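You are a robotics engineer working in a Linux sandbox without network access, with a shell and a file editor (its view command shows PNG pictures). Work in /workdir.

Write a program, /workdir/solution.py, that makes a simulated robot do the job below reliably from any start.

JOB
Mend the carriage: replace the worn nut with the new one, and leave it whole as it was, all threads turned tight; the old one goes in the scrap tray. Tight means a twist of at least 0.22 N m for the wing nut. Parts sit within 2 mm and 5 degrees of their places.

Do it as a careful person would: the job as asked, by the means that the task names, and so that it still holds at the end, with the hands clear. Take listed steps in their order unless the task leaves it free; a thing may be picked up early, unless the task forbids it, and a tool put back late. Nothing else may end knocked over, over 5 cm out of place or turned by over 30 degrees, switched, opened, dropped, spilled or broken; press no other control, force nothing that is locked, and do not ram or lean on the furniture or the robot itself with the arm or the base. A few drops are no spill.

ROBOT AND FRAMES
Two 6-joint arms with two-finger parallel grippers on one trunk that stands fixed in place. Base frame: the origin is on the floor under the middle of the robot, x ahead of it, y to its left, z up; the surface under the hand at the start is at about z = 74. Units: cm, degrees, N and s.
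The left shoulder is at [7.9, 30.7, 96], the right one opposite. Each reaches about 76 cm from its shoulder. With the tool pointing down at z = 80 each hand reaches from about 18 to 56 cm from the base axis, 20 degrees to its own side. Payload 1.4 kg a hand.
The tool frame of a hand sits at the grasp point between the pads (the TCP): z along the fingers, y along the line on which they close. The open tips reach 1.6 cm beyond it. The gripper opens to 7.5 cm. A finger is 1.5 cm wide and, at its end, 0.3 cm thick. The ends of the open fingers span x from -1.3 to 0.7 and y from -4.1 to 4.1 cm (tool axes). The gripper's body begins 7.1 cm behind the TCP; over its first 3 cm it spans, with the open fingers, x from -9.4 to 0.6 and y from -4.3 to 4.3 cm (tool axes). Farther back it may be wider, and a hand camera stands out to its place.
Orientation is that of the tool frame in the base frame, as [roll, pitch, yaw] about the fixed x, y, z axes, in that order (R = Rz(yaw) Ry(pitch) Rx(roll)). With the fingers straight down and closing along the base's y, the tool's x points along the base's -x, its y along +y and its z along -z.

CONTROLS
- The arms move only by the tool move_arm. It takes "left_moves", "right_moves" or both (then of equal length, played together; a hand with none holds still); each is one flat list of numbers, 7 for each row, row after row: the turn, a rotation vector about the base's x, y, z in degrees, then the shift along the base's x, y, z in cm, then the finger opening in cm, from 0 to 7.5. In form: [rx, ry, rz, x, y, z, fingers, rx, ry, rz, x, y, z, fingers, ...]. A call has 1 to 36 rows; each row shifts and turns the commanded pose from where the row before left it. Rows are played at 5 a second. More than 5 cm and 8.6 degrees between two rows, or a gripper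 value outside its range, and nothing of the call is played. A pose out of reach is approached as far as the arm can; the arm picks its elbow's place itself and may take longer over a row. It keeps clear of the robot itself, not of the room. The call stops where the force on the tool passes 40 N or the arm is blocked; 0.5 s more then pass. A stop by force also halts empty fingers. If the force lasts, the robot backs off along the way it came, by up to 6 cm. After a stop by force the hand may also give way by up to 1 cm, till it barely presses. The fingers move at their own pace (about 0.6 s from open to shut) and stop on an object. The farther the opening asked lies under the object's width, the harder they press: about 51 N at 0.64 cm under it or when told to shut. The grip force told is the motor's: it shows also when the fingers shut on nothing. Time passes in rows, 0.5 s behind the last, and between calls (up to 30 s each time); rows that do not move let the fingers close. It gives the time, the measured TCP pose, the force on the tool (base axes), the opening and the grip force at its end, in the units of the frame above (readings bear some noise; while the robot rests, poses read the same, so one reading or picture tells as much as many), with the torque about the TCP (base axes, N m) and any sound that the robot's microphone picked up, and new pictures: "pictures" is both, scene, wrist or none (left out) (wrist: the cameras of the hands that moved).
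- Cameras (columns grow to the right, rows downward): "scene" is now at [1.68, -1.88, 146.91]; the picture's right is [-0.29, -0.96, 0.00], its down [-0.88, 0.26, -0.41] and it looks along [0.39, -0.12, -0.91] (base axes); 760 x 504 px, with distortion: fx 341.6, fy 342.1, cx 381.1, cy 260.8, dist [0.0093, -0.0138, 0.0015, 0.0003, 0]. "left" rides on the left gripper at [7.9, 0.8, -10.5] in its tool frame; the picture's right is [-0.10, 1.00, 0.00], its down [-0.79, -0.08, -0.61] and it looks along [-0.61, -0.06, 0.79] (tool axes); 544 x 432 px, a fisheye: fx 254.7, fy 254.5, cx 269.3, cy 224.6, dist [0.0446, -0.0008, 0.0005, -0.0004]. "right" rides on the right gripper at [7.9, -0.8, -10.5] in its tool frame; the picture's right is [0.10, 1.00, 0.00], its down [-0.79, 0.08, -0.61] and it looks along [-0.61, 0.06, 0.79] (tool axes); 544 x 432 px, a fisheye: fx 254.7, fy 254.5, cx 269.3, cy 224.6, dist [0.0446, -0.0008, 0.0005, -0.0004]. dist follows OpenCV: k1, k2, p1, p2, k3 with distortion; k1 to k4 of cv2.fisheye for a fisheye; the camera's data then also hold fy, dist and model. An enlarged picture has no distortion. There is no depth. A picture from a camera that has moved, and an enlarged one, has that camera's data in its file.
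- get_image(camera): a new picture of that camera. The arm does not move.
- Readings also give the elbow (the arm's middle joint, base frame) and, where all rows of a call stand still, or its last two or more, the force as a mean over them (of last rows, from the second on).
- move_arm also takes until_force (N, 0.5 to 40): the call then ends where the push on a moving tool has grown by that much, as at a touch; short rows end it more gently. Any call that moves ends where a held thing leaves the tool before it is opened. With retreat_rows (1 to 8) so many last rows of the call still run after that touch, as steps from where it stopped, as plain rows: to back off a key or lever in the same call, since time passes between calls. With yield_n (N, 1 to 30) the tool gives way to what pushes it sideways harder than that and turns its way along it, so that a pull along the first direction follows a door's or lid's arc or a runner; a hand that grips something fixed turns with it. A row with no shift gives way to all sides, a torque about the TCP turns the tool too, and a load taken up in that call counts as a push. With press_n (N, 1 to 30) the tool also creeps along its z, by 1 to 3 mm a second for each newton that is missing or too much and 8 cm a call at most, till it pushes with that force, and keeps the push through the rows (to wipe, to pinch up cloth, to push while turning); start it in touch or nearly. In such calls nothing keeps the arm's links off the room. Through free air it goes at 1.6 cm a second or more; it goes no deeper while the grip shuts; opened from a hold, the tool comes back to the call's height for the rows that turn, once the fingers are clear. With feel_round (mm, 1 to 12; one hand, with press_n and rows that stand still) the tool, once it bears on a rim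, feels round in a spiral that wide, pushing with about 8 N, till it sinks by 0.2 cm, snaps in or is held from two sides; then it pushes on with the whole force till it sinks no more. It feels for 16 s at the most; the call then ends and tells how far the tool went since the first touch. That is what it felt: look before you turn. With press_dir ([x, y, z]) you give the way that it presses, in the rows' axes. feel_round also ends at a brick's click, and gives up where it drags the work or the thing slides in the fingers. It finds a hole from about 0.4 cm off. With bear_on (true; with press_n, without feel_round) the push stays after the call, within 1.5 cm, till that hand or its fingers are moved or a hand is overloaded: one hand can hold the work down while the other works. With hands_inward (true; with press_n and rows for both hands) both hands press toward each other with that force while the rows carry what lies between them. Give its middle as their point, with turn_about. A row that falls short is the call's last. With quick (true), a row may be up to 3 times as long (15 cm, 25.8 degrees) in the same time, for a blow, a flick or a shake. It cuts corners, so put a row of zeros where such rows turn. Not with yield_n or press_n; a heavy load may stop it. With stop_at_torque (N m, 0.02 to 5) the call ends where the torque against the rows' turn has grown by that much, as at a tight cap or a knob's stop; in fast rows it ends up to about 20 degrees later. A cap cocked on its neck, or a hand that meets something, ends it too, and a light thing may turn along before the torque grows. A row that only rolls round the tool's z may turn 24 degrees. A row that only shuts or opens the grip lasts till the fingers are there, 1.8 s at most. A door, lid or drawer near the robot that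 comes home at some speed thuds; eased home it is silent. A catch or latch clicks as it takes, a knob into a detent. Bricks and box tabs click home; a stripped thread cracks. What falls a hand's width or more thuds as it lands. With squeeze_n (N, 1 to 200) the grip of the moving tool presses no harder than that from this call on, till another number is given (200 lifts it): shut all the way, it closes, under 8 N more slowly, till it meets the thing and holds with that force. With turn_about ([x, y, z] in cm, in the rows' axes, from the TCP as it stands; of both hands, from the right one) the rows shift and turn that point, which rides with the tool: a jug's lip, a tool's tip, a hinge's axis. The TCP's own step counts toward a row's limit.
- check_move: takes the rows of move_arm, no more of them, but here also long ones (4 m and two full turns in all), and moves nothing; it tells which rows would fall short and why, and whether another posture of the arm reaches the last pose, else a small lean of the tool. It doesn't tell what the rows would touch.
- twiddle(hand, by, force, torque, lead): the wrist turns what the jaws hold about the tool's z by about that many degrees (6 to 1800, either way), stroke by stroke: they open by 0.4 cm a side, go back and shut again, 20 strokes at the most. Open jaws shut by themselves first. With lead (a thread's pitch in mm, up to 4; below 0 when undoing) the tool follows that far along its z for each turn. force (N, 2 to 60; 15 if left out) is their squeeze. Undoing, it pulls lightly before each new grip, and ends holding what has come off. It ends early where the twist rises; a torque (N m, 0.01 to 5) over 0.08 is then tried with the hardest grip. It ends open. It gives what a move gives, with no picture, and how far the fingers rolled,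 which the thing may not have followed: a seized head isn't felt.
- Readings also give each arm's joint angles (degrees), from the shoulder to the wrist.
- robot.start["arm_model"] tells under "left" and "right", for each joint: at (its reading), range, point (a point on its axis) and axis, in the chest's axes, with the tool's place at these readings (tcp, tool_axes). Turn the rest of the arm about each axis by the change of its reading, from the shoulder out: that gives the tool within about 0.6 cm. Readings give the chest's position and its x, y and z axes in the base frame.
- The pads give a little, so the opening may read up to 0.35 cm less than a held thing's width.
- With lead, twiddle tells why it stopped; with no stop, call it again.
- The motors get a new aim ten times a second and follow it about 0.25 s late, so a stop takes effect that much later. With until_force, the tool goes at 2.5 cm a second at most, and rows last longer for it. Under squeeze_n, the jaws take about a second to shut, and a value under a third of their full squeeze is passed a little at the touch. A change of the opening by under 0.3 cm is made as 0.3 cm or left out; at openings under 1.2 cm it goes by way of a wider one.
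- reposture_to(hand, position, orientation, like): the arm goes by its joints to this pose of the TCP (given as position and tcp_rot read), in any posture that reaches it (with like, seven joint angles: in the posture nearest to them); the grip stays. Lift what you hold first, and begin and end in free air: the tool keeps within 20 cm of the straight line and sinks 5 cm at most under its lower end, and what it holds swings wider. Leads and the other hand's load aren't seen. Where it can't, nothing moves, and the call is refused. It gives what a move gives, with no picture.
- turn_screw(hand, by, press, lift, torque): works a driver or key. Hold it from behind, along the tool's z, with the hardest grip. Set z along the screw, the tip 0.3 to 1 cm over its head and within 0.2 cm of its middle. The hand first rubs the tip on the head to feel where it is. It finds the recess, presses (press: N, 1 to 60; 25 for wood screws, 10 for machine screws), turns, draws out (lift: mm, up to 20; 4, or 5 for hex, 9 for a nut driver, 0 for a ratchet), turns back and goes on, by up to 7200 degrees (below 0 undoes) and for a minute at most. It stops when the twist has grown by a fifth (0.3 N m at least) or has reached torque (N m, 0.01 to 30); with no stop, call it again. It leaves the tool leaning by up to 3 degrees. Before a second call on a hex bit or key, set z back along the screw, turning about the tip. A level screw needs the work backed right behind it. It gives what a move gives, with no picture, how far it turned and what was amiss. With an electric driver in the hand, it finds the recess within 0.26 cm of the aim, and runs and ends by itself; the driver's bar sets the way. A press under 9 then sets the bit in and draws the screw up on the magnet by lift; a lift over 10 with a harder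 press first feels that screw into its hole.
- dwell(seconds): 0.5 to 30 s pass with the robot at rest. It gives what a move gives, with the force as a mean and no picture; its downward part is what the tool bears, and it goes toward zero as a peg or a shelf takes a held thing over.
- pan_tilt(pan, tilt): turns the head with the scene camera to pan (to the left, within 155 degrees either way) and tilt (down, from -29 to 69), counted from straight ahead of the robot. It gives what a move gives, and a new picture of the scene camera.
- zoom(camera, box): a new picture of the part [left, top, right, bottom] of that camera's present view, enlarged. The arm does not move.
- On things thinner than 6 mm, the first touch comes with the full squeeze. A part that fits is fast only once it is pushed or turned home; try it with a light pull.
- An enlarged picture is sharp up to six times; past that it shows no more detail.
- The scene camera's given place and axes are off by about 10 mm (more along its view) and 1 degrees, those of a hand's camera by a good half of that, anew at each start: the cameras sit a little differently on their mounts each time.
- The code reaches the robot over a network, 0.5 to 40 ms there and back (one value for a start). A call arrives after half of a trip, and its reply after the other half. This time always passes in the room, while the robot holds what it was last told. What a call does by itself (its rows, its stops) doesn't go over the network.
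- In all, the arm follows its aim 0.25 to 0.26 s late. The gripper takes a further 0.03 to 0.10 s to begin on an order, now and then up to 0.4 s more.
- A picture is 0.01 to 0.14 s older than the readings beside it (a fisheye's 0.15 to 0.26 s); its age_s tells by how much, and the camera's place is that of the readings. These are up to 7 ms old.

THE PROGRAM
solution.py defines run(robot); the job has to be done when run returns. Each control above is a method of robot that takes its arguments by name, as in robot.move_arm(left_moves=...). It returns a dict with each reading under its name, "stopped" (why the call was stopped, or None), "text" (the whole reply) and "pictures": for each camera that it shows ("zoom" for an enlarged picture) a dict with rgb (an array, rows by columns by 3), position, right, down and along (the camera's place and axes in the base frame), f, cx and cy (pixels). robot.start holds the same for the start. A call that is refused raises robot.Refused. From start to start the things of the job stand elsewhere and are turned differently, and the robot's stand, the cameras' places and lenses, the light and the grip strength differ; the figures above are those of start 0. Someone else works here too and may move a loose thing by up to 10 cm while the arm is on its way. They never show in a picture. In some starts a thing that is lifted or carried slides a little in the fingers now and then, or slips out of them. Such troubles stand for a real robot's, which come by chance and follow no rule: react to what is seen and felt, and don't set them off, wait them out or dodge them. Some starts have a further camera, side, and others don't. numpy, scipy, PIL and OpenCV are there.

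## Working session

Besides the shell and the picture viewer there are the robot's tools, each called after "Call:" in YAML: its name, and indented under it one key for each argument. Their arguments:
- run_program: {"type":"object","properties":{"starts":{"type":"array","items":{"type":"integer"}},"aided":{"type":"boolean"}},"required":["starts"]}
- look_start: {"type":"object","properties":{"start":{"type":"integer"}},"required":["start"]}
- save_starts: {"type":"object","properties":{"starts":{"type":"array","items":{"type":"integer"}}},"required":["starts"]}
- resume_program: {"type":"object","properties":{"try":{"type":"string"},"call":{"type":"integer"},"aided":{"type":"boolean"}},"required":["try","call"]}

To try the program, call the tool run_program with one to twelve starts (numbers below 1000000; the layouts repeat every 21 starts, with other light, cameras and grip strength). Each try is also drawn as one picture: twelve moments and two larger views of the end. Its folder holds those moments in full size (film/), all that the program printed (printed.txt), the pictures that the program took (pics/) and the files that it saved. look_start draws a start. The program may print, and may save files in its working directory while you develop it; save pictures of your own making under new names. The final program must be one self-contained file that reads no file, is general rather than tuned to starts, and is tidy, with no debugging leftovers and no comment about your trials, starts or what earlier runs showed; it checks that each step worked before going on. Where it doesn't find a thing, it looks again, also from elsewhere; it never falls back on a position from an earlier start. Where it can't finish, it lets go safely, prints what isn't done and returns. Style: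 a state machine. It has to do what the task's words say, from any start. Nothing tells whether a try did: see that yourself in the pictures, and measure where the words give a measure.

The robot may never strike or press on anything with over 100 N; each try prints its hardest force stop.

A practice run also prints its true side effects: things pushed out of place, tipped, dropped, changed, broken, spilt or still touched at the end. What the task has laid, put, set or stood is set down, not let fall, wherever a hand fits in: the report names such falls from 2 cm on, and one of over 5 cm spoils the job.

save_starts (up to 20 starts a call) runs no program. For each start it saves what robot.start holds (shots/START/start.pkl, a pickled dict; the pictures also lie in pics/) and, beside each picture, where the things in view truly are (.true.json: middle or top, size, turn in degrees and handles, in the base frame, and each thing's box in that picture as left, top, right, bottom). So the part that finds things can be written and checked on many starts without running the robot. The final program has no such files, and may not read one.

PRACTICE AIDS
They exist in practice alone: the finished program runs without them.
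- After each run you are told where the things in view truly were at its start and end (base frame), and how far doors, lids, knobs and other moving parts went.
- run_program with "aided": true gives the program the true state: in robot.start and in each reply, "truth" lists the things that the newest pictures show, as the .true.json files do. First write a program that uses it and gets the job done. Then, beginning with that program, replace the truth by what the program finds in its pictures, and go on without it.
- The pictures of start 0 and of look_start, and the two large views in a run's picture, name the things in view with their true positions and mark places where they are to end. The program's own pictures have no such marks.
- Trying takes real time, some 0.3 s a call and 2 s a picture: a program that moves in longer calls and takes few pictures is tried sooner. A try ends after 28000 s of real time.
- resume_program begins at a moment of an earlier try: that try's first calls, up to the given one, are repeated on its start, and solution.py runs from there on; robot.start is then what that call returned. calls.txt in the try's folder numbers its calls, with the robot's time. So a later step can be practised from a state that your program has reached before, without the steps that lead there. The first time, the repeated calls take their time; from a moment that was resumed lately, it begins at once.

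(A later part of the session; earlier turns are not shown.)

```bash
cd /workdir/dev; cat p3_models.py; cat t47.py
```

```text
# ---------------------------------------------------------------- shapes

def finger_edges(width):
    """The fingers' outer edges and ends as the hand's camera sees them."""
    edges = []
    for s in (-1, 1):
        for sections in (((1.35, .33), (-.6, .668)), ((-1.2, .792), (-3.5, 1.735))):
            ends = [(.62 - .006 * z, s * (width / 2 + thick), z) for z, thick in sections]
            edges.append(line(*ends[::-s], DARK, 10))
        y = s * (width / 2 + .19)
        edges.append(line((.61, y + .04, 1.6), (.61, y - .04, 1.6), DARK, 3))
    return np.vstack(edges)


FINGER = [(1.6, -.4, .3), (-.85, -2.8, .7), (-3.5, -7, 1.8), (-4.5, -9.4, 4)]  # z, back edge's x, thickness


def hand_solids(width, grow=.2):
    fingers = [hull([(x, s * (width / 2 + y), z) for z, back, thick in FINGER[i:i + 2]
                     for x in (.65, back) for y in (0, thick)], grow) for s in (-1, 1) for i in range(3)]
    return fingers + [hull(list(product((-9.4, .8), (-8, 8), (-4.5, -12))))]


def hand_points(width):
    """Points on the underside of the hand and its camera; the first four are the fingertips."""
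    fingers = [(x, s * (width / 2 + thick), z) for z, back, thick in FINGER for x in (.6, back) for s in (-1, 1)]
    body = product((.6, -4.4, -9.6), (-3, 0, 3), [-5.5])
    camera = product((2, 5, 7.5, 9.5), (-1.5, 1.5), [-10.8])
    return np.array([*fingers, *body, *camera])


@dataclass
class Grip:
    opening: float
    width: float
    middle: tuple            # of the fingertips, in the thing's frame
    yaw: float = None        # None if any will do
    on_flats: bool = True


@dataclass
class Shape:
    """A kind of thing, in a frame on its underside with y along its length."""
    edges: callable          # eye -> edge samples
    solids: list             # prisms that cover it
    size: tuple              # half width, half length, height
    tint: tuple              # range of its blueness, the table's being 1
    area: float              # of its patch of colour from above
    grips: tuple = (None,)   # the usual one, then spares for a cramped place
    side_grip: Grip = None   # for when it has tumbled
    least: float = .72       # share of its edges that a match must have
    side_edges: callable = None


SINK = .06          # solids end this far under a top, so as not to hide its edges


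def block(a, b, r, z0, z1, centre=(0, 0)):
    return prism(rounded(a + .08, b + .08, r, centre=centre), z0, z1 - SINK)


STUDS = (-6.4, 6.4)
PITCH = .125        # of the studs' thread
THREAD = .7         # height over the plate at which a wing nut comes off its thread
PLATE_SEAT, NUT_SEAT, WING_SEAT, STUD_TOP, TRAY_FLOOR = 4., 3.2, 4.8, 5.93, .4

BASE_RIM = rounded(4.99, 10.48, 0, .4)
SCREW_RIMS = np.vstack([circle(.5, (x, y), 12) for x in (-3.895, 3.895) for y in (-9.39, 9.39)])
BOSS_RIM, LOBE_RIM = rounded(2.9, 3.39, .5), rounded(1.59, 7.99, .8)
BODY_RIM = np.r_[BOSS_RIM[(np.abs(BOSS_RIM[:, 0]) > 1.8)], LOBE_RIM[np.abs(LOBE_RIM[:, 1]) > 3.6]]
POCKET_RIM = rounded(2.275, 2.575, 0)
BODY = [block(2.9, 3.4, .5, 1.2, 4), block(1.6, 8, .8, 1.2, 4)] \
    + [block(.4, .4, .4, 4, STUD_TOP, (0, y)) for y in STUDS]
PLATE_RIM = rounded(2.5, 8, .9)
WING = [(.64, .4), (.82, .38), (1.3, .6), (1.58, .85), (1.795, 1.15), (1.905, 1.8), (1.742, 2.115), (1.55, 2.19),
        (1.098, 2.19), (.642, 1.17)]
WING_SPAN = 3.8
WING_PARTS = [np.array([(x, s * r, z) for r, z in WING for x in (-.19, .19)]) for s in (-1, 1)]
WING_PARTS.append(lathe((.72, 0), (.853, .13), (.853, 1.075)))
WING_HULLS = [hull(part, -.02) for part in WING_PARTS]
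FLANGE_RIM = np.array([(2.19 * np.sign(x), y, np.sign(x), 0) if abs(x) > 2.19 else (x, y, nx, ny)
                       for x, y, nx, ny in circle(2.485, count=60)])
BARREL = lathe((1.8, .8), (1.8, 3.88), (1.65, 4))
BARREL_HULL = [hull(BARREL, -.02)]
NUT_PARTS = [BARREL, slab(FLANGE_RIM, 0, .8)]
NUT_HULLS = [hull(part, -.02) for part in NUT_PARTS]
FITTED_PARTS = [block(1.8, 1.8, 1.8, 4, 7.2), block(2.55, 8, .9, 4, 4.8)] \
    + [block(.9, 1.9, .9, 4.8, 7, (0, y)) for y in STUDS]
TRAY_CORNERS = slab(rounded(6, 6.5, 1), 0, 2.8)


def bare_carriage_edges(eye):
    edges = np.r_[rim(BASE_RIM[~facing(BASE_RIM, eye)], 1.16, NOT_BLUE), rim(SCREW_RIMS, 1.25, DARK),
                  rim(BODY_RIM, 3.98, LIGHT), rim(POCKET_RIM, 3.98, DARK)]
    return unhidden(edges, eye, BODY)


def whole_carriage_edges(eye, plate=shift(z=PLATE_SEAT)):
    outline = plate_edges(eye)
    outline[:, :3] = carry(plate, outline[:, :3])
    return unhidden(np.r_[bare_carriage_edges(eye), outline], eye, FITTED_PARTS)


def plate_edges(eye):
    return rim(PLATE_RIM, .755, WARM)


def wing_nut_edges(eye):
    side, top, bore = circle(.845, count=40), circle(.765, count=40), circle(.43)
    rings = [rim(side[facing(side, eye)], 1.07, LIGHT), rim(top[facing(top, eye)], 1.15, ANY),
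             rim(circle(.515, count=40), 1.15, ANY), rim(bore[~facing(bore, eye)], 1.07, DARK)]
    return unhidden(np.vstack([silhouette(part, eye, ANY, .12) for part in WING_PARTS] + rings), eye, WING_HULLS)


def ring_edges(z):
    return np.r_[rim(circle(1.66), z + 4.01, RED), rim(circle(1.14), z + 4.01, -RED)]


def barrel_edges(eye):
    edges = silhouette(BARREL, eye, ANY, .25)
    return edges[edges[:, 2] > 1.2]


def tumbled_nut_edges(eye):
    bores = [rim(circle(1.), z, ANY) for z in (0, 4)]
    return unhidden(np.vstack([silhouette(part, eye, ANY, .25) for part in NUT_PARTS] + bores), eye, NUT_HULLS)


def shows_top(eye):
    return eye[2] > 4 + .15 * norm(eye[:2])


def worn_nut_edges(eye):
    if not shows_top(eye):
        return tumbled_nut_edges(eye)
    sides = barrel_edges(eye)
    return np.r_[sides[sides[:, 2] < 3.8], ring_edges(0)]


def new_nut_edges(eye):
    if not shows_top(eye):
        return tumbled_nut_edges(eye)
    top, bore, near = circle(1.8, count=40), circle(1.), facing(FLANGE_RIM, eye)
    flange = np.r_[rim(FLANGE_RIM[near], .8, BRIGHT_RED), rim(FLANGE_RIM[~near], .8, WARM)]
    return np.r_[barrel_edges(eye), unhidden(flange, eye, BARREL_HULL),
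                 rim(top[facing(top, eye)], 3.88, ANY), rim(bore[~facing(bore, eye)], 3.85, ANY)]


def tray_edges(eye):
    return silhouette(TRAY_CORNERS, eye, WARM, .4)


ORANGE, BROWN, GREY = (-np.inf, -.6), (-np.inf, -.3), (-.8, .65)
NUT_SOLIDS = [block(2.2, 2.5, 2, 0, .8), block(1.8, 1.8, 1.8, .8, 4)]
TRAY_SOLIDS = [block(6, 6.5, 0, 0, TRAY_FLOOR)] + [block(.15, 6.5, 0, 0, 2.8, (x, 0)) for x in (-5.85, 5.85)] \
    + [block(6, .15, 0, 0, 2.8, (0, y)) for y in (-6.35, 6.35)]
WHOLE_CARRIAGE = Shape(whole_carriage_edges, BODY + [block(5, 10.5, 0, 0, 1.2)], (5, 10.5, 6), ORANGE, 85)
BARE_CARRIAGE = Shape(bare_carriage_edges, WHOLE_CARRIAGE.solids, (5, 10.5, 6), GREY, 210)
PLATE_GRIPS = [Grip(6.6, 5., (0, y, .2), 90.) for y in (0, -4.7, 4.7)] \
    + [Grip(7.5, 6.3, (0, y, .2), 0.) for y in (-4.85, 4.85)]
PLATE = Shape(plate_edges, [block(2.5, 8, .9, 0, .8)], (2.5, 8, .8), ORANGE, 70, PLATE_GRIPS)
WING_GRIPS = [Grip(5.4, 1.7, (0, 0, .3), 90., False), Grip(5.4, WING_SPAN, (0, 0, 1.1), 0.),
              *(Grip(3., 1.7, (0, 0, .3), yaw, False) for yaw in (90., 55., 125.))]
WING_NUT = Shape(wing_nut_edges, [block(.85, .85, .85, 0, 1.1), block(.2, 1.9, .2, .4, 2.2)], (.85, 1.9, 2.2),
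                 GREY, 4, WING_GRIPS, Grip(5.4, WING_SPAN, (0, 0, 1.6), 0.), .6)
WORN_NUT = Shape(worn_nut_edges, NUT_SOLIDS, (2.5, 2.5, 4), BROWN, 24,
                 [Grip(5.2, 3.6, (0, 0, 1.8))], Grip(6.4, 3.6, (0, 0, 2.8)), side_edges=tumbled_nut_edges)
NEW_NUT = replace(WORN_NUT, edges=new_nut_edges, tint=ORANGE)
TRAY = Shape(tray_edges, TRAY_SOLIDS, (6, 6.5, 2.8), ORANGE, 170)
import sys
sys.argv=sys.argv[:1];__name__='x'
exec(open('t46.py').read())
fails=pickle.load(open('/tmp/fails_new.pkl','rb'))+[('/workdir/runs/069_start443/state_424.pkl',4,None)]
for f,i,M in fails:
    job=load_state(f);b=job.bench;w=b.things[i]
    if M is not None: w.lay(M)
    p=w.pose[:3,3]
    ys,xs=np.nonzero(b.leaflet>0);dl=norm(GRID[ys,xs]-p[:2],axis=1).min()+1.75
    out=[]
    for g in (Grip(5.2,3.6,(0,0,1.8)),Grip(4.6,3.6,(0,0,2.9))):
        w.grip=g
        out.append(' '.join(f'{a.side[0]}{l}:{c:.1f}' for l in (36,42,48,54,60) for a in job.arms for c in [job.costs(a,w,w.pose,l).min()] if c<10))
    print(p[:2].round(1),'r',[round(norm(p[:2]-a.chain.points[0,:2]),1) for a in job.arms],'leaflet %.1f'%dl,'|',' || '.join(out),flush=True)
```

```bash
cd /workdir/dev; cat p4_arm.py; cat p7_states.py
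```

```text
# ---------------------------------------------------------------- one arm

class Setback(Exception):
    """A step did not work as it should."""


class Arm:
    """An arm, its camera, and a Kalman filter for how far the true hand is from the read one.

    The filter's state is: joint offsets, joint play, a twist of the base and a twist of the tool.
    """
    SPREAD = np.r_[1.5, 2, 2.5, 2.5, 2.5, 3, .25, .4, .5, .5, .5, .4, .3, .3, 4, 4, 4, 1, .6, .6, .6, .15, .1, .2]
    FRICTION = np.array([1.5, 1.5, 1.5, .25, .25, 0])

    def __init__(self, robot, side):
        start = robot.start
        self.robot, self.side = robot, side
        self.sign = 1 if side == 'left' else -1
        self.chain = Chain(start['arm_model'][side], np.array(start['chest position']))
        self.state = np.zeros(24)
        self.cov = np.diag(self.SPREAD ** 2)
        self.q = self.chain.home
        self.read(start)
        self.aim, self.opening = self.reading, min(self.width, 7.5)
        picture = start['pictures'][side]
        self.lens = View(picture)
        axes = rot(rotvec(np.c_[picture['right'], picture['down'], picture['along']]))
        self.mount = inv(self.reading) @ pose(picture['position'], axes)
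        self.mount_doubt = spread(.7, .7, .7, .8, .8, .8)
        self.load, self.withdrawn, self.swinging, self.sightings, self.calibrations = None, False, False, 0, 0

    def read(self, reply):
        key = self.side + '_'
        roll, pitch, yaw = reply[key + 'tcp_rot']
        self.reading = pose(reply[key + 'position']) @ turn(z=yaw) @ turn(y=pitch) @ turn(x=roll)
        q = self.chain.inverse(self.reading, np.array(reply[key + 'joint angles'])[Chain.MOVING])[0]
        kept = np.exp(-np.abs(q - self.q).max() / 60)
        fade = np.r_[np.ones(6), np.full(6, kept), np.ones(12)]
        self.state = self.state * fade
        self.cov = self.cov * np.outer(fade, fade) + np.diag((1 - fade ** 2) * self.SPREAD ** 2)
        self.q, self.width, self.torque = q, reply[key + 'grip_width'], np.array(reply[key + 'torque'])
        self.hand = self.predict(self.state)
        self.reply = reply  # DEV

    def predict(self, x):
        return twist(x[12:18]) @ self.chain.forward(self.q + x[:6] + x[6:12])[0] @ twist(x[18:])

    @property
    def camera(self):
        return self.hand @ self.mount

    @property
    def holds(self):
        return self.load is not None and abs(self.width - self.load.gap) < .7

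    def learn(self, known, match, loose=False):
        """Take in a sighting of a thing at a known pose; of a loose thing, only its height and tilt count."""
        free = 100. if loose else 0.
        noise = inv(match.information + 1e-3 * np.eye(6)) + spread(.1, .1, .1, .01, .01, .01)
        noise += spread(loose * .5, loose * .5, free, free, free, loose * .08)

        def error(x):
            return untwist(inv(match.M) @ inv(self.predict(x) @ self.mount) @ known)

        x = self.state
        for _ in range(2):
            e = error(x)
            J = np.stack([error(x + 1e-2 * d) - e for d in np.eye(24)], 1) * 1e2
            gain = self.cov @ J.T @ inv(J @ self.cov @ J.T + noise)
            x = self.state - gain @ (e + J @ (self.state - x))
        self.state, self.cov = x, self.cov - gain @ J @ self.cov
        self.hand = self.predict(x)
        self.sightings += not loose

    def joints_for(self, H, near):
        x = self.state
        return self.chain.inverse(inv(twist(x[12:18])) @ H @ inv(twist(x[18:])), near, x[:6] + x[6:12])

    def slack(self, H, near):
        """Joint readings for H, and the degrees that they keep from their limits; negative out of reach."""
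        q, miss = self.joints_for(H, near)
        return q, -miss if miss > .02 else min((q - self.chain.low).min(), (self.chain.high - q).min())

    def send(self, rows, **options):
        moves = [float(v) for row in rows for v in row]
        reply = self.robot.move_arm(**{self.side + '_moves': moves}, pictures='none', **options)
        self.read(reply)
        for row in rows:
            self.aim = stepped(self.aim, row[:6])
        self.opening, self.withdrawn, self.swinging = rows[-1][6], False, True
        if reply['stopped'] or 'out of reach' in reply['text']:
            self.aim = self.reading
            if reply['stopped'] or np.array(rows)[:, :6].any():
                raise Setback(f"the {self.side} arm was stopped: {reply['stopped'] or 'out of reach'}")

    @property
    def lag(self):
        """How far friction and load keep the hand from its commanded pose."""
        return step_to(self.aim, self.reading)

    @property
    def lasting_lag(self):
        """The part of the lag that is too large to be friction, and so will stay during a longer move."""
        return self.lag - np.clip(self.lag, -self.FRICTION, self.FRICTION)

    def follow(self, poses, lag, opening=None, step=4.8, swing=8.4, bend=np.inf, **options):
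        """Move through true poses, allowing for this lag, with limits on each row's shift, turn and elbow bend."""
        opening = self.opening if opening is None else opening
        rows, q, at = [], self.q, self.aim
        for H in poses:
            elbow, q = q[2], self.joints_for(H, q)[0]
            goal = self.chain.forward(self.chain.inverse(stepped(self.chain.forward(q)[0], -lag), q)[0])[0]
            change = step_to(at, goal)
            count = int(max(norm(change[:3]) / swing, norm(change[3:]) / step, abs(q[2] - elbow) / bend)) + 1
            rows += [np.r_[change / count, opening]] * count
            at = goal
        for i in range(0, len(rows), 36):
            self.send(rows[i:i + 36], **options)

    def glide(self, goal):
        """A short move that starts and ends gently, so that the soft arm does not swing."""
        count = 4 + int(1.3 * norm(self.miss(goal)[3:]))
        eased = np.sin(np.linspace(0, np.pi / 2, count + 1)[1:]) ** 2
        self.follow([blend(self.hand, goal, u) for u in eased], self.lag)

    def nudge(self, *changes):
        """One small turn and shift of the commanded pose for each row."""
        self.follow([stepped(self.hand, change) for change in np.cumsum(changes, axis=0)], self.lag)

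    def lift(self, height):
        self.glide(shift(z=height) @ self.hand)

    def grip(self, opening, **options):
        self.send([np.r_[np.zeros(6), opening]], **options)

    def miss(self, H):
        return step_to(self.hand, H)

    def settle(self, H, across=.1, up=.12, tries=6):
        """Work the joints' friction out of the hand's pose."""
        lag = self.lag
        for _ in range(tries):
            miss = self.miss(H)
            if norm(miss[3:5]) < across and abs(miss[5]) < up and norm(miss[:3]) < 8 * across:
                return
            if max(norm(miss[3:]), norm((self.lag - lag)[3:])) > 2.2:
                self.follow([self.hand], lag, step=.5)
                raise Setback(f'the {self.side} hand is held off its way')
            self.nudge(*[np.clip(miss * [.7, .7, .7, .8, .8, 1], -1, 1) / 4] * 4)

    def creep(self, H, step, give):
        """Go straight up or down to H, steering against drift, until the hand is held back by `give` cm."""
        way, steered, held = np.sign(self.miss(H)[5]), np.zeros(5), 0.
        for _ in range(40):
            miss = self.miss(H)
            if way * miss[5] < .05 or held > give:
                return
            steer = np.clip(steered + np.clip(.6 * miss[:5], -step, step), -.7 * give, .7 * give) - steered
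            stride = np.clip(way * miss[5], step / 2, step)
            self.nudge(*[np.r_[steer, way * stride] / 3] * 3)
            steered, held = steered + steer, max(0, held + stride - 2 * way * (miss[5] - self.miss(H)[5]))

    def ease_off(self, lag):
        """Take back a downward push until only this much of it is left."""
        if self.lag[5] > lag + .2:
            self.nudge(*[np.r_[np.zeros(5), self.lag[5] - lag] / 4] * 4)

    def steady(self):
        """Pictures are older than readings, so the arm has to have been at rest for a moment."""
        if self.swinging:
            self.read(self.robot.dwell(seconds=.5))
            self.swinging = False

    def zoom(self, points, margin=15):
        """An enlarged picture of the given true points."""
        self.steady()
        uv = self.lens.project(carry(inv(self.camera), points))
        low, high = np.clip([uv.min(0) - margin, uv.max(0) + margin], 0, self.lens.size)
        half = np.clip((high - low).max() / 2, 50, 170)
        middle = np.clip((low + high) / 2, half, self.lens.size - half)
        box = [int(v) for v in np.r_[middle - half, middle + half]]
        return View(self.robot.zoom(camera=self.side, box=box)['pictures']['zoom'])

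    def look(self):
        self.steady()
        return View(self.robot.get_image(camera=self.side)['pictures'][self.side])

    def calibrate(self):
        """Find where the camera truly sits from its picture of the fingers."""
        edges = finger_edges(self.width)
        view, guess = self.zoom(carry(self.hand, edges[:, :3]), 35), inv(self.mount)
        for start in scan(view, [guess], lattice(.15, 1.5, 1.5, 2.4), lambda eye: edges, 4):
            match = fit(view, guess, lambda eye: edges, self.mount_doubt, (8, 5, 3, 3), start=start)
            if match.share > .7:
                self.mount, self.mount_doubt = inv(match.M), inv(inv(self.mount_doubt) + match.information)
                self.calibrations += 1


# ---------------------------------------------------------------- turning a wing nut

STROKE_SQUEEZE = 30
BEND = 3.           # degrees a row; a faster elbow throws the hand off the stud's axis
WINDOWS = {97.5: 0, 112.5: 3, 120: 3.4, 180: 5}     # spans of yaw for quarter or half turns, and their worth
LOOSENED = 2.4      # opening at which the fingers just let go of the hub
TIGHT = .46         # N m; the margin over the job's 0.22 covers the friction in the reading


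class Turner:
    """Turns a wing nut on its stud, stroke by stroke, within the yaws that an arm can reach."""

    def __init__(self, handler, wing):
        self.handler, self.bench, self.wing = handler, handler.bench, wing
        wing.grip, options = WING_GRIPS[0], []
        for arm, lean in product(handler.arms, (18, 24, 30, 36)):
            costs = handler.costs(arm, wing, self.bench.seat(wing), lean, hover=1.8)
            for (i, low), (j, high) in product(enumerate(YAWS), repeat=2):
                if high - low in WINDOWS and costs[i:j + 1].max() < 10:
                    score = WINDOWS[high - low] - costs[i:j + 1].mean() - costs[i:j + 1].max() / 2
                    options.append((score, arm, lean, low, high))
        if not options:
            raise Setback('a wing nut is out of reach')
        _, self.arm, self.lean, self.low, self.high = max(options, key=lambda option: option[0])
        self.yaw, self.lag, self.by_tips = (self.low + self.high) / 2, np.zeros(6), True
        dwindow(self)  # DEV

    @property
    def height(self):
        return self.bench.height(self.wing)

    @property
    def nearly_off(self):
        return self.height > THREAD - .17

    def poses(self, end, step):
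        """Tool poses round the stud, up to this yaw."""
        M = shift(z=self.height) @ self.bench.seat(self.wing)
        yaws = np.linspace(self.yaw, end, int(abs(end - self.yaw) / step) + 2)[1:]
        self.yaw = end
        return [self.wing.grasp(M, yaw, self.lean, .35 * self.by_tips) for yaw in yaws]

    def look(self):
        for _ in range(3):
            if self.bench.see_on_stud(self.arm, self.wing):
                return
            self.arm.grip(self.arm.opening)
            self.bench.see_carriage(self.arm)
        self.wing.lost = True
        raise Setback('a wing nut is not seen on its stud')

    def approach(self):
        """Bring the open fingers down round the wing nut."""
        self.handler.travel(self.arm, shift(z=HOVER) @ self.poses(self.yaw, 1)[0], self.wing.grip.opening)
        self.bench.see_carriage(self.arm)
        self.bench.see_plate_again(self.arm)
        self.look()
        self.arm.glide(self.poses(self.yaw, 1)[0])
        self.lag = self.arm.lasting_lag

    def grip(self, way, squeeze):
        """Swing the open fingers back and take the wing tips or, where they must hold a loose nut steady, the hub.

        In a narrow window the two grips take turns.
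        """
        arm, wing = self.arm, self.wing
        period, phase = 180 if self.high - self.low >= 180 else 90, 90 * self.nearly_off
        start = self.low if way > 0 else self.high
        for _ in range(8):
            yaw = start + way * ((way * (heading(wing.pose) + phase - start) + 4) % period - 4)
            self.by_tips = abs(wrap(heading(wing.pose) - yaw, 180)) < 45
            if abs(yaw - self.yaw) > 6:
                poses, lag = self.poses(yaw, 14), arm.lasting_lag
                lag[5] = min(lag[5], self.lag[5])   # without the last stroke's press
                arm.follow(poses + poses[-1:], lag, swing=17, bend=BEND, quick=True)
            self.look()
            askew = wrap(heading(wing.pose) + 90 * (not self.by_tips) - self.yaw, 180)
            if abs(askew) < 6:
                H = self.poses(self.yaw + askew, 90)[0]
                arm.settle(H, .15, .2, 4)
                self.lag = arm.lasting_lag
                if self.handler.close_on(arm, H, WING_SPAN if self.by_tips else wing.grip.width, squeeze):
                    dstroke(self)  # DEV
                    return
                log('   regrip', DR[0].n, arm.width, arm.miss(H)[3:])  # DEV
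                arm.grip(wing.grip.opening)
        raise Setback('the grip on a wing nut missed')

    def turn_to(self, yaw, torque=TIGHT):
        """Turn the gripped wing nut, unless the twist grows by this torque first; a loose one is pressed down."""
        before, press = self.yaw, self.nearly_off * (1.1 if self.by_tips else .3)
        try:
            self.arm.follow(self.poses(yaw, 7.6), self.lag - DOWN * press, bend=BEND, stop_at_torque=torque)
        except Setback:
            self.yaw, self.lag = yaw_of(self.arm.hand), np.zeros(6)
        self.wing.lay(shift(z=(self.yaw - before) * PITCH / 360) @ spin(self.wing.pose, self.yaw - before))

    def comes_off(self):
        """Pull lightly; the hand goes back down if the thread still holds."""
        arm, before, lag = self.arm, self.arm.hand, self.arm.lag
        self.wing.ride(arm)
        resting = self.wing.pose
        arm.lift(2.3)
        rise = arm.hand[2, 3] - before[2, 3]
        dtug(arm, before)  # DEV
        if rise > 1.1 or rise > .5 and self.bench.see_held(arm) and self.wing.pose[2, 3] > resting[2, 3] + .35:
            return True
        self.wing.lay(resting)
        arm.follow([shift(z=z) @ before for z in (1.8, 1.2, .6, .2, 0)], lag)
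        return False

    def undo(self):
        """Turn the wing nut off its stud; it ends in the hand."""
        arm = self.arm
        self.approach()
        turning = False
        for _ in range(45):
            seated, nearly_off = self.height < .1, self.nearly_off
            self.grip(1, FULL_SQUEEZE if seated else STROKE_SQUEEZE)
            off = nearly_off and not turning and self.comes_off()
            if not off:
                self.turn_to(self.high, 2 * TIGHT if seated else TIGHT)
                turning = self.yaw == self.high
                off = nearly_off and not self.by_tips and self.comes_off()
            if off:
                arm.grip(0, squeeze_n=FULL_SQUEEZE)
                return self.handler.lift_clear(arm)
            arm.grip(self.wing.grip.opening)
        raise Setback('a wing nut does not come off')

    def overrun(self):
        """How far past the window there is room for fingers that are shut on the hub."""
        costs = self.handler.costs(self.arm, self.wing, self.bench.seat(self.wing), self.lean, 0, LOOSENED)
        return 7.5 * np.cumprod(costs[YAWS < self.low][::-1][:3] < 10).sum()

    def tighten(self):
        """Turn on in small steps, then open the fingers; True if the twist has risen far enough."""
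        arm, twists, tight = self.arm, [self.arm.torque[2]], False
        end = self.low - (self.overrun() if self.height < .06 and not self.by_tips else 0)
        while self.yaw > end and not tight and len(twists) < 45:
            self.turn_to(max(end, self.yaw - (4 if twists[-1] > .12 else 7)), 2 * TIGHT)
            twists.append(arm.torque[2])
            tight = np.mean(twists[-2:]) >= TIGHT
        dtwists(self, twists)  # DEV
        if self.yaw < self.low - 1:
            arm.grip(LOOSENED)
            arm.follow(self.poses(self.low, 7.6), self.lag)
        arm.grip(self.wing.grip.opening)
        return tight

    def do_up(self):
        """Run the wing nut down its stud and tighten it; False if it binds or does not take the thread."""
        self.approach()
        expected = self.height
        while self.height < expected + 4 * PITCH:
            self.grip(-1, FULL_SQUEEZE if self.height < .2 else STROKE_SQUEEZE)
            start, free = self.yaw, (self.height - .03) / PITCH * 360
            if free > 10:
                self.turn_to(max(self.low, self.yaw - free))
            tight = self.tighten()
            expected -= max(start - self.yaw, 60) * PITCH / 360
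            if tight:
                self.look()
                break
        self.arm.lift(HOVER)
        return tight and self.height < .3


# ---------------------------------------------------------------- the job

class Job(Handler):
    """Each state does one step, checks it and names the next one."""

    def __init__(self, robot):
        super().__init__(robot)
        self.tight = [False, False]

    def find_carriage(self):
        for arm, lookout in product(self.arms, LOOKOUTS):
            self.look_out(arm, *lookout)
            arm.calibrate()
            self.bench.spot_carriage(arm)
            if not self.bench.carriage.lost:
                return 'calibrate_arms'
        raise Setback('the carriage was not found')

    def calibrate_arms(self):
        bench = self.bench
        for arm in self.arms:
            for count, vantage in enumerate(VANTAGES):
                self.look_at(bench.carriage, *vantage, arm)
                arm.calibrate()
                if not (arm.sightings and bench.see_carriage(arm)):
                    bench.spot_carriage(arm)
                if count and min(arm.calibrations, arm.sightings) >= 2:
                    break
            else:
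                raise Setback(f'the {arm.side} camera does not make out its fingers and the carriage')
        return 'survey_table'

    def survey_table(self):
        bench = self.bench
        for arm, lookout in product(self.arms[::-1], LOOKOUTS[:3]):
            self.look_out(arm, *lookout)
            bench.see_carriage(arm)
            view = arm.look()
            bench.map(arm, view)
            for thing in (bench.new, bench.tray):
                if thing.lost:
                    bench.spot_standing(arm, thing, view)
        for thing in (bench.new, bench.tray):
            if thing.lost:
                self.find(thing)
        return 'take_off_wing_nuts'

    def take_off_wing_nuts(self):
        for wing in self.bench.wings:
            if self.bench.is_over_seat(wing):
                turner = Turner(self, wing)
                turner.undo()
                self.set_aside(turner.arm)
        return 'take_off_plate'

    def take_off_plate(self):
        bench = self.bench
        bench.cover(False)
        if bench.is_over_seat(bench.plate):
            self.park(bench.plate, bench.plate.pose[:3, 3])
        return 'scrap_worn_nut'

    def scrap_worn_nut(self):
        bench = self.bench
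        if not bench.is_scrapped():
            before = bench.tray.pose
            plan = self.fetch(bench.worn, before @ shift(z=TRAY_FLOOR), True)
            self.bring(plan.arm, plan.goal, 4)
            if not bench.see_again(plan.arm, bench.tray):
                bench.tray.lost = True
                raise Setback('the scrap tray is not where it was')
            self.set_down(plan.arm, bench.tray.pose @ inv(before) @ plan.goal)
            if not bench.is_scrapped():
                raise Setback('the worn nut is not seen in the scrap tray')
        return 'seat_new_nut'

    def put_on_seat(self, thing):
        bench = self.bench
        if not bench.is_seated(thing):
            plan = self.fetch(thing, bench.seat(thing), False)
            self.insert(plan.arm, plan.goal)
            if not (bench.see_near_seat(plan.arm, thing, 1.) and bench.is_seated(thing)):
                raise Setback(f'the {thing.name} does not sit in its place')

    def seat_new_nut(self):
        self.put_on_seat(self.bench.new)
        return 'put_on_plate'

    def put_on_plate(self):
        self.put_on_seat(self.bench.plate)
        self.bench.cover(True)
        return 'put_on_wing_nuts'

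    def put_on_wing_nuts(self):
        bench = self.bench
        for i, wing in enumerate(bench.wings):
            if not bench.is_over_seat(wing):
                plan = self.fetch(wing, shift(z=THREAD) @ bench.seat(wing), True)
                self.insert(plan.arm, shift(z=-THREAD) @ plan.goal)
            if not self.tight[i]:
                dstate(self, 'put_on_wing_nuts')  # DEV
                turner = Turner(self, wing)
                self.tight[i] = turner.do_up()
                if not self.tight[i]:
                    turner.undo()
                    raise Setback('a wing nut did not run down its stud')
        return 'check_scrap_tray'

    def check_scrap_tray(self):
        bench = self.bench
        arm = self.look_at(bench.worn)
        bench.see_carriage(arm)
        for thing in (bench.tray, bench.worn):
            if not bench.see_again(arm, thing):
                self.find(thing)
        return 'clear_hands' if bench.is_scrapped() else 'scrap_worn_nut'

    def clear_hands(self):
        for arm in self.arms:
            self.withdraw(arm)
        return 'done'

    def unload(self, arm):
        if arm.load:
            self.check_load(arm)
            self.set_aside(arm)

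    def check_on(self, part):
        """Something that fell may have knocked this part along the table; it may also hide it."""
        bench = self.bench
        if not part.lost and abs(part.pose[2, 3] - TABLE) < .05:
            arm = self.look_at(part)
            bench.see_carriage(arm)
            if bench.see_again(arm, part):
                return
            if part is bench.plate:
                bench.spot_standing(arm, part, arm.look())
            else:
                bench.search(arm, part, close=True)

    def recover(self):
        """After a setback: get the hands clear, find what is lost, and put down what they still hold."""
        bench = self.bench
        for arm in self.arms:
            if arm.load and not arm.load.tumbled:
                try:
                    self.lift_clear(arm)
                    continue
                except Setback as trouble:
                    print(f'recover: {trouble}')
            if not arm.withdrawn:
                self.let_go(arm)
        for thing in bench.things:
            if thing.lost and thing.pose is not None:
                self.check_on(bench.plate)
                self.find(thing)
                for wing in bench.wings:
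                    if wing is not thing and norm((wing.pose - thing.pose)[:3, 3]) < 12:
                        self.check_on(wing)
        for arm in self.arms:
            self.unload(arm)
        for part in (*bench.wings, bench.new, bench.worn, bench.plate):
            if not (part.lost or part is bench.worn and bench.is_scrapped()):
                self.stand_up(part)
                if part.pose[2, 3] > TABLE + .1 and not bench.is_over_seat(part):
                    self.park(part, part.pose[:3, 3])

    def give_up(self, state):
        """Let go safely, and say which steps are left."""
        for step, arm in product((self.unload, self.let_go, self.withdraw), self.arms):
            try:
                step(arm)
            except Exception as trouble:
                print(f'give_up: {trouble}')
        print('Not done:', ', '.join(STEPS[STEPS.index(state):]).replace('_', ' '))


STEPS = ['find_carriage', 'calibrate_arms', 'survey_table', 'take_off_wing_nuts', 'take_off_plate', 'scrap_worn_nut',
         'seat_new_nut', 'put_on_plate', 'put_on_wing_nuts', 'check_scrap_tray', 'clear_hands']
MOST_SETBACKS = 12


def run(robot):
    job, state, setbacks, shaken = Job(robot), STEPS[0], 0, False
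    job, state = dresume(job, state)  # DEV
    while state != 'done' and setbacks < MOST_SETBACKS:
        try:
            if shaken:
                job.recover()
                shaken = False
            dstate(job, state)  # DEV
            state = getattr(job, state)()
        except Exception as trouble:    # a refused call or a failed fit is a setback like any other
            print(f'{state}: {trouble}')
            setbacks, shaken = setbacks + 1, True
            dsetback(job, setbacks)  # DEV
    if state != 'done':
        job.give_up(state)
    dextra(job)  # DEV
```

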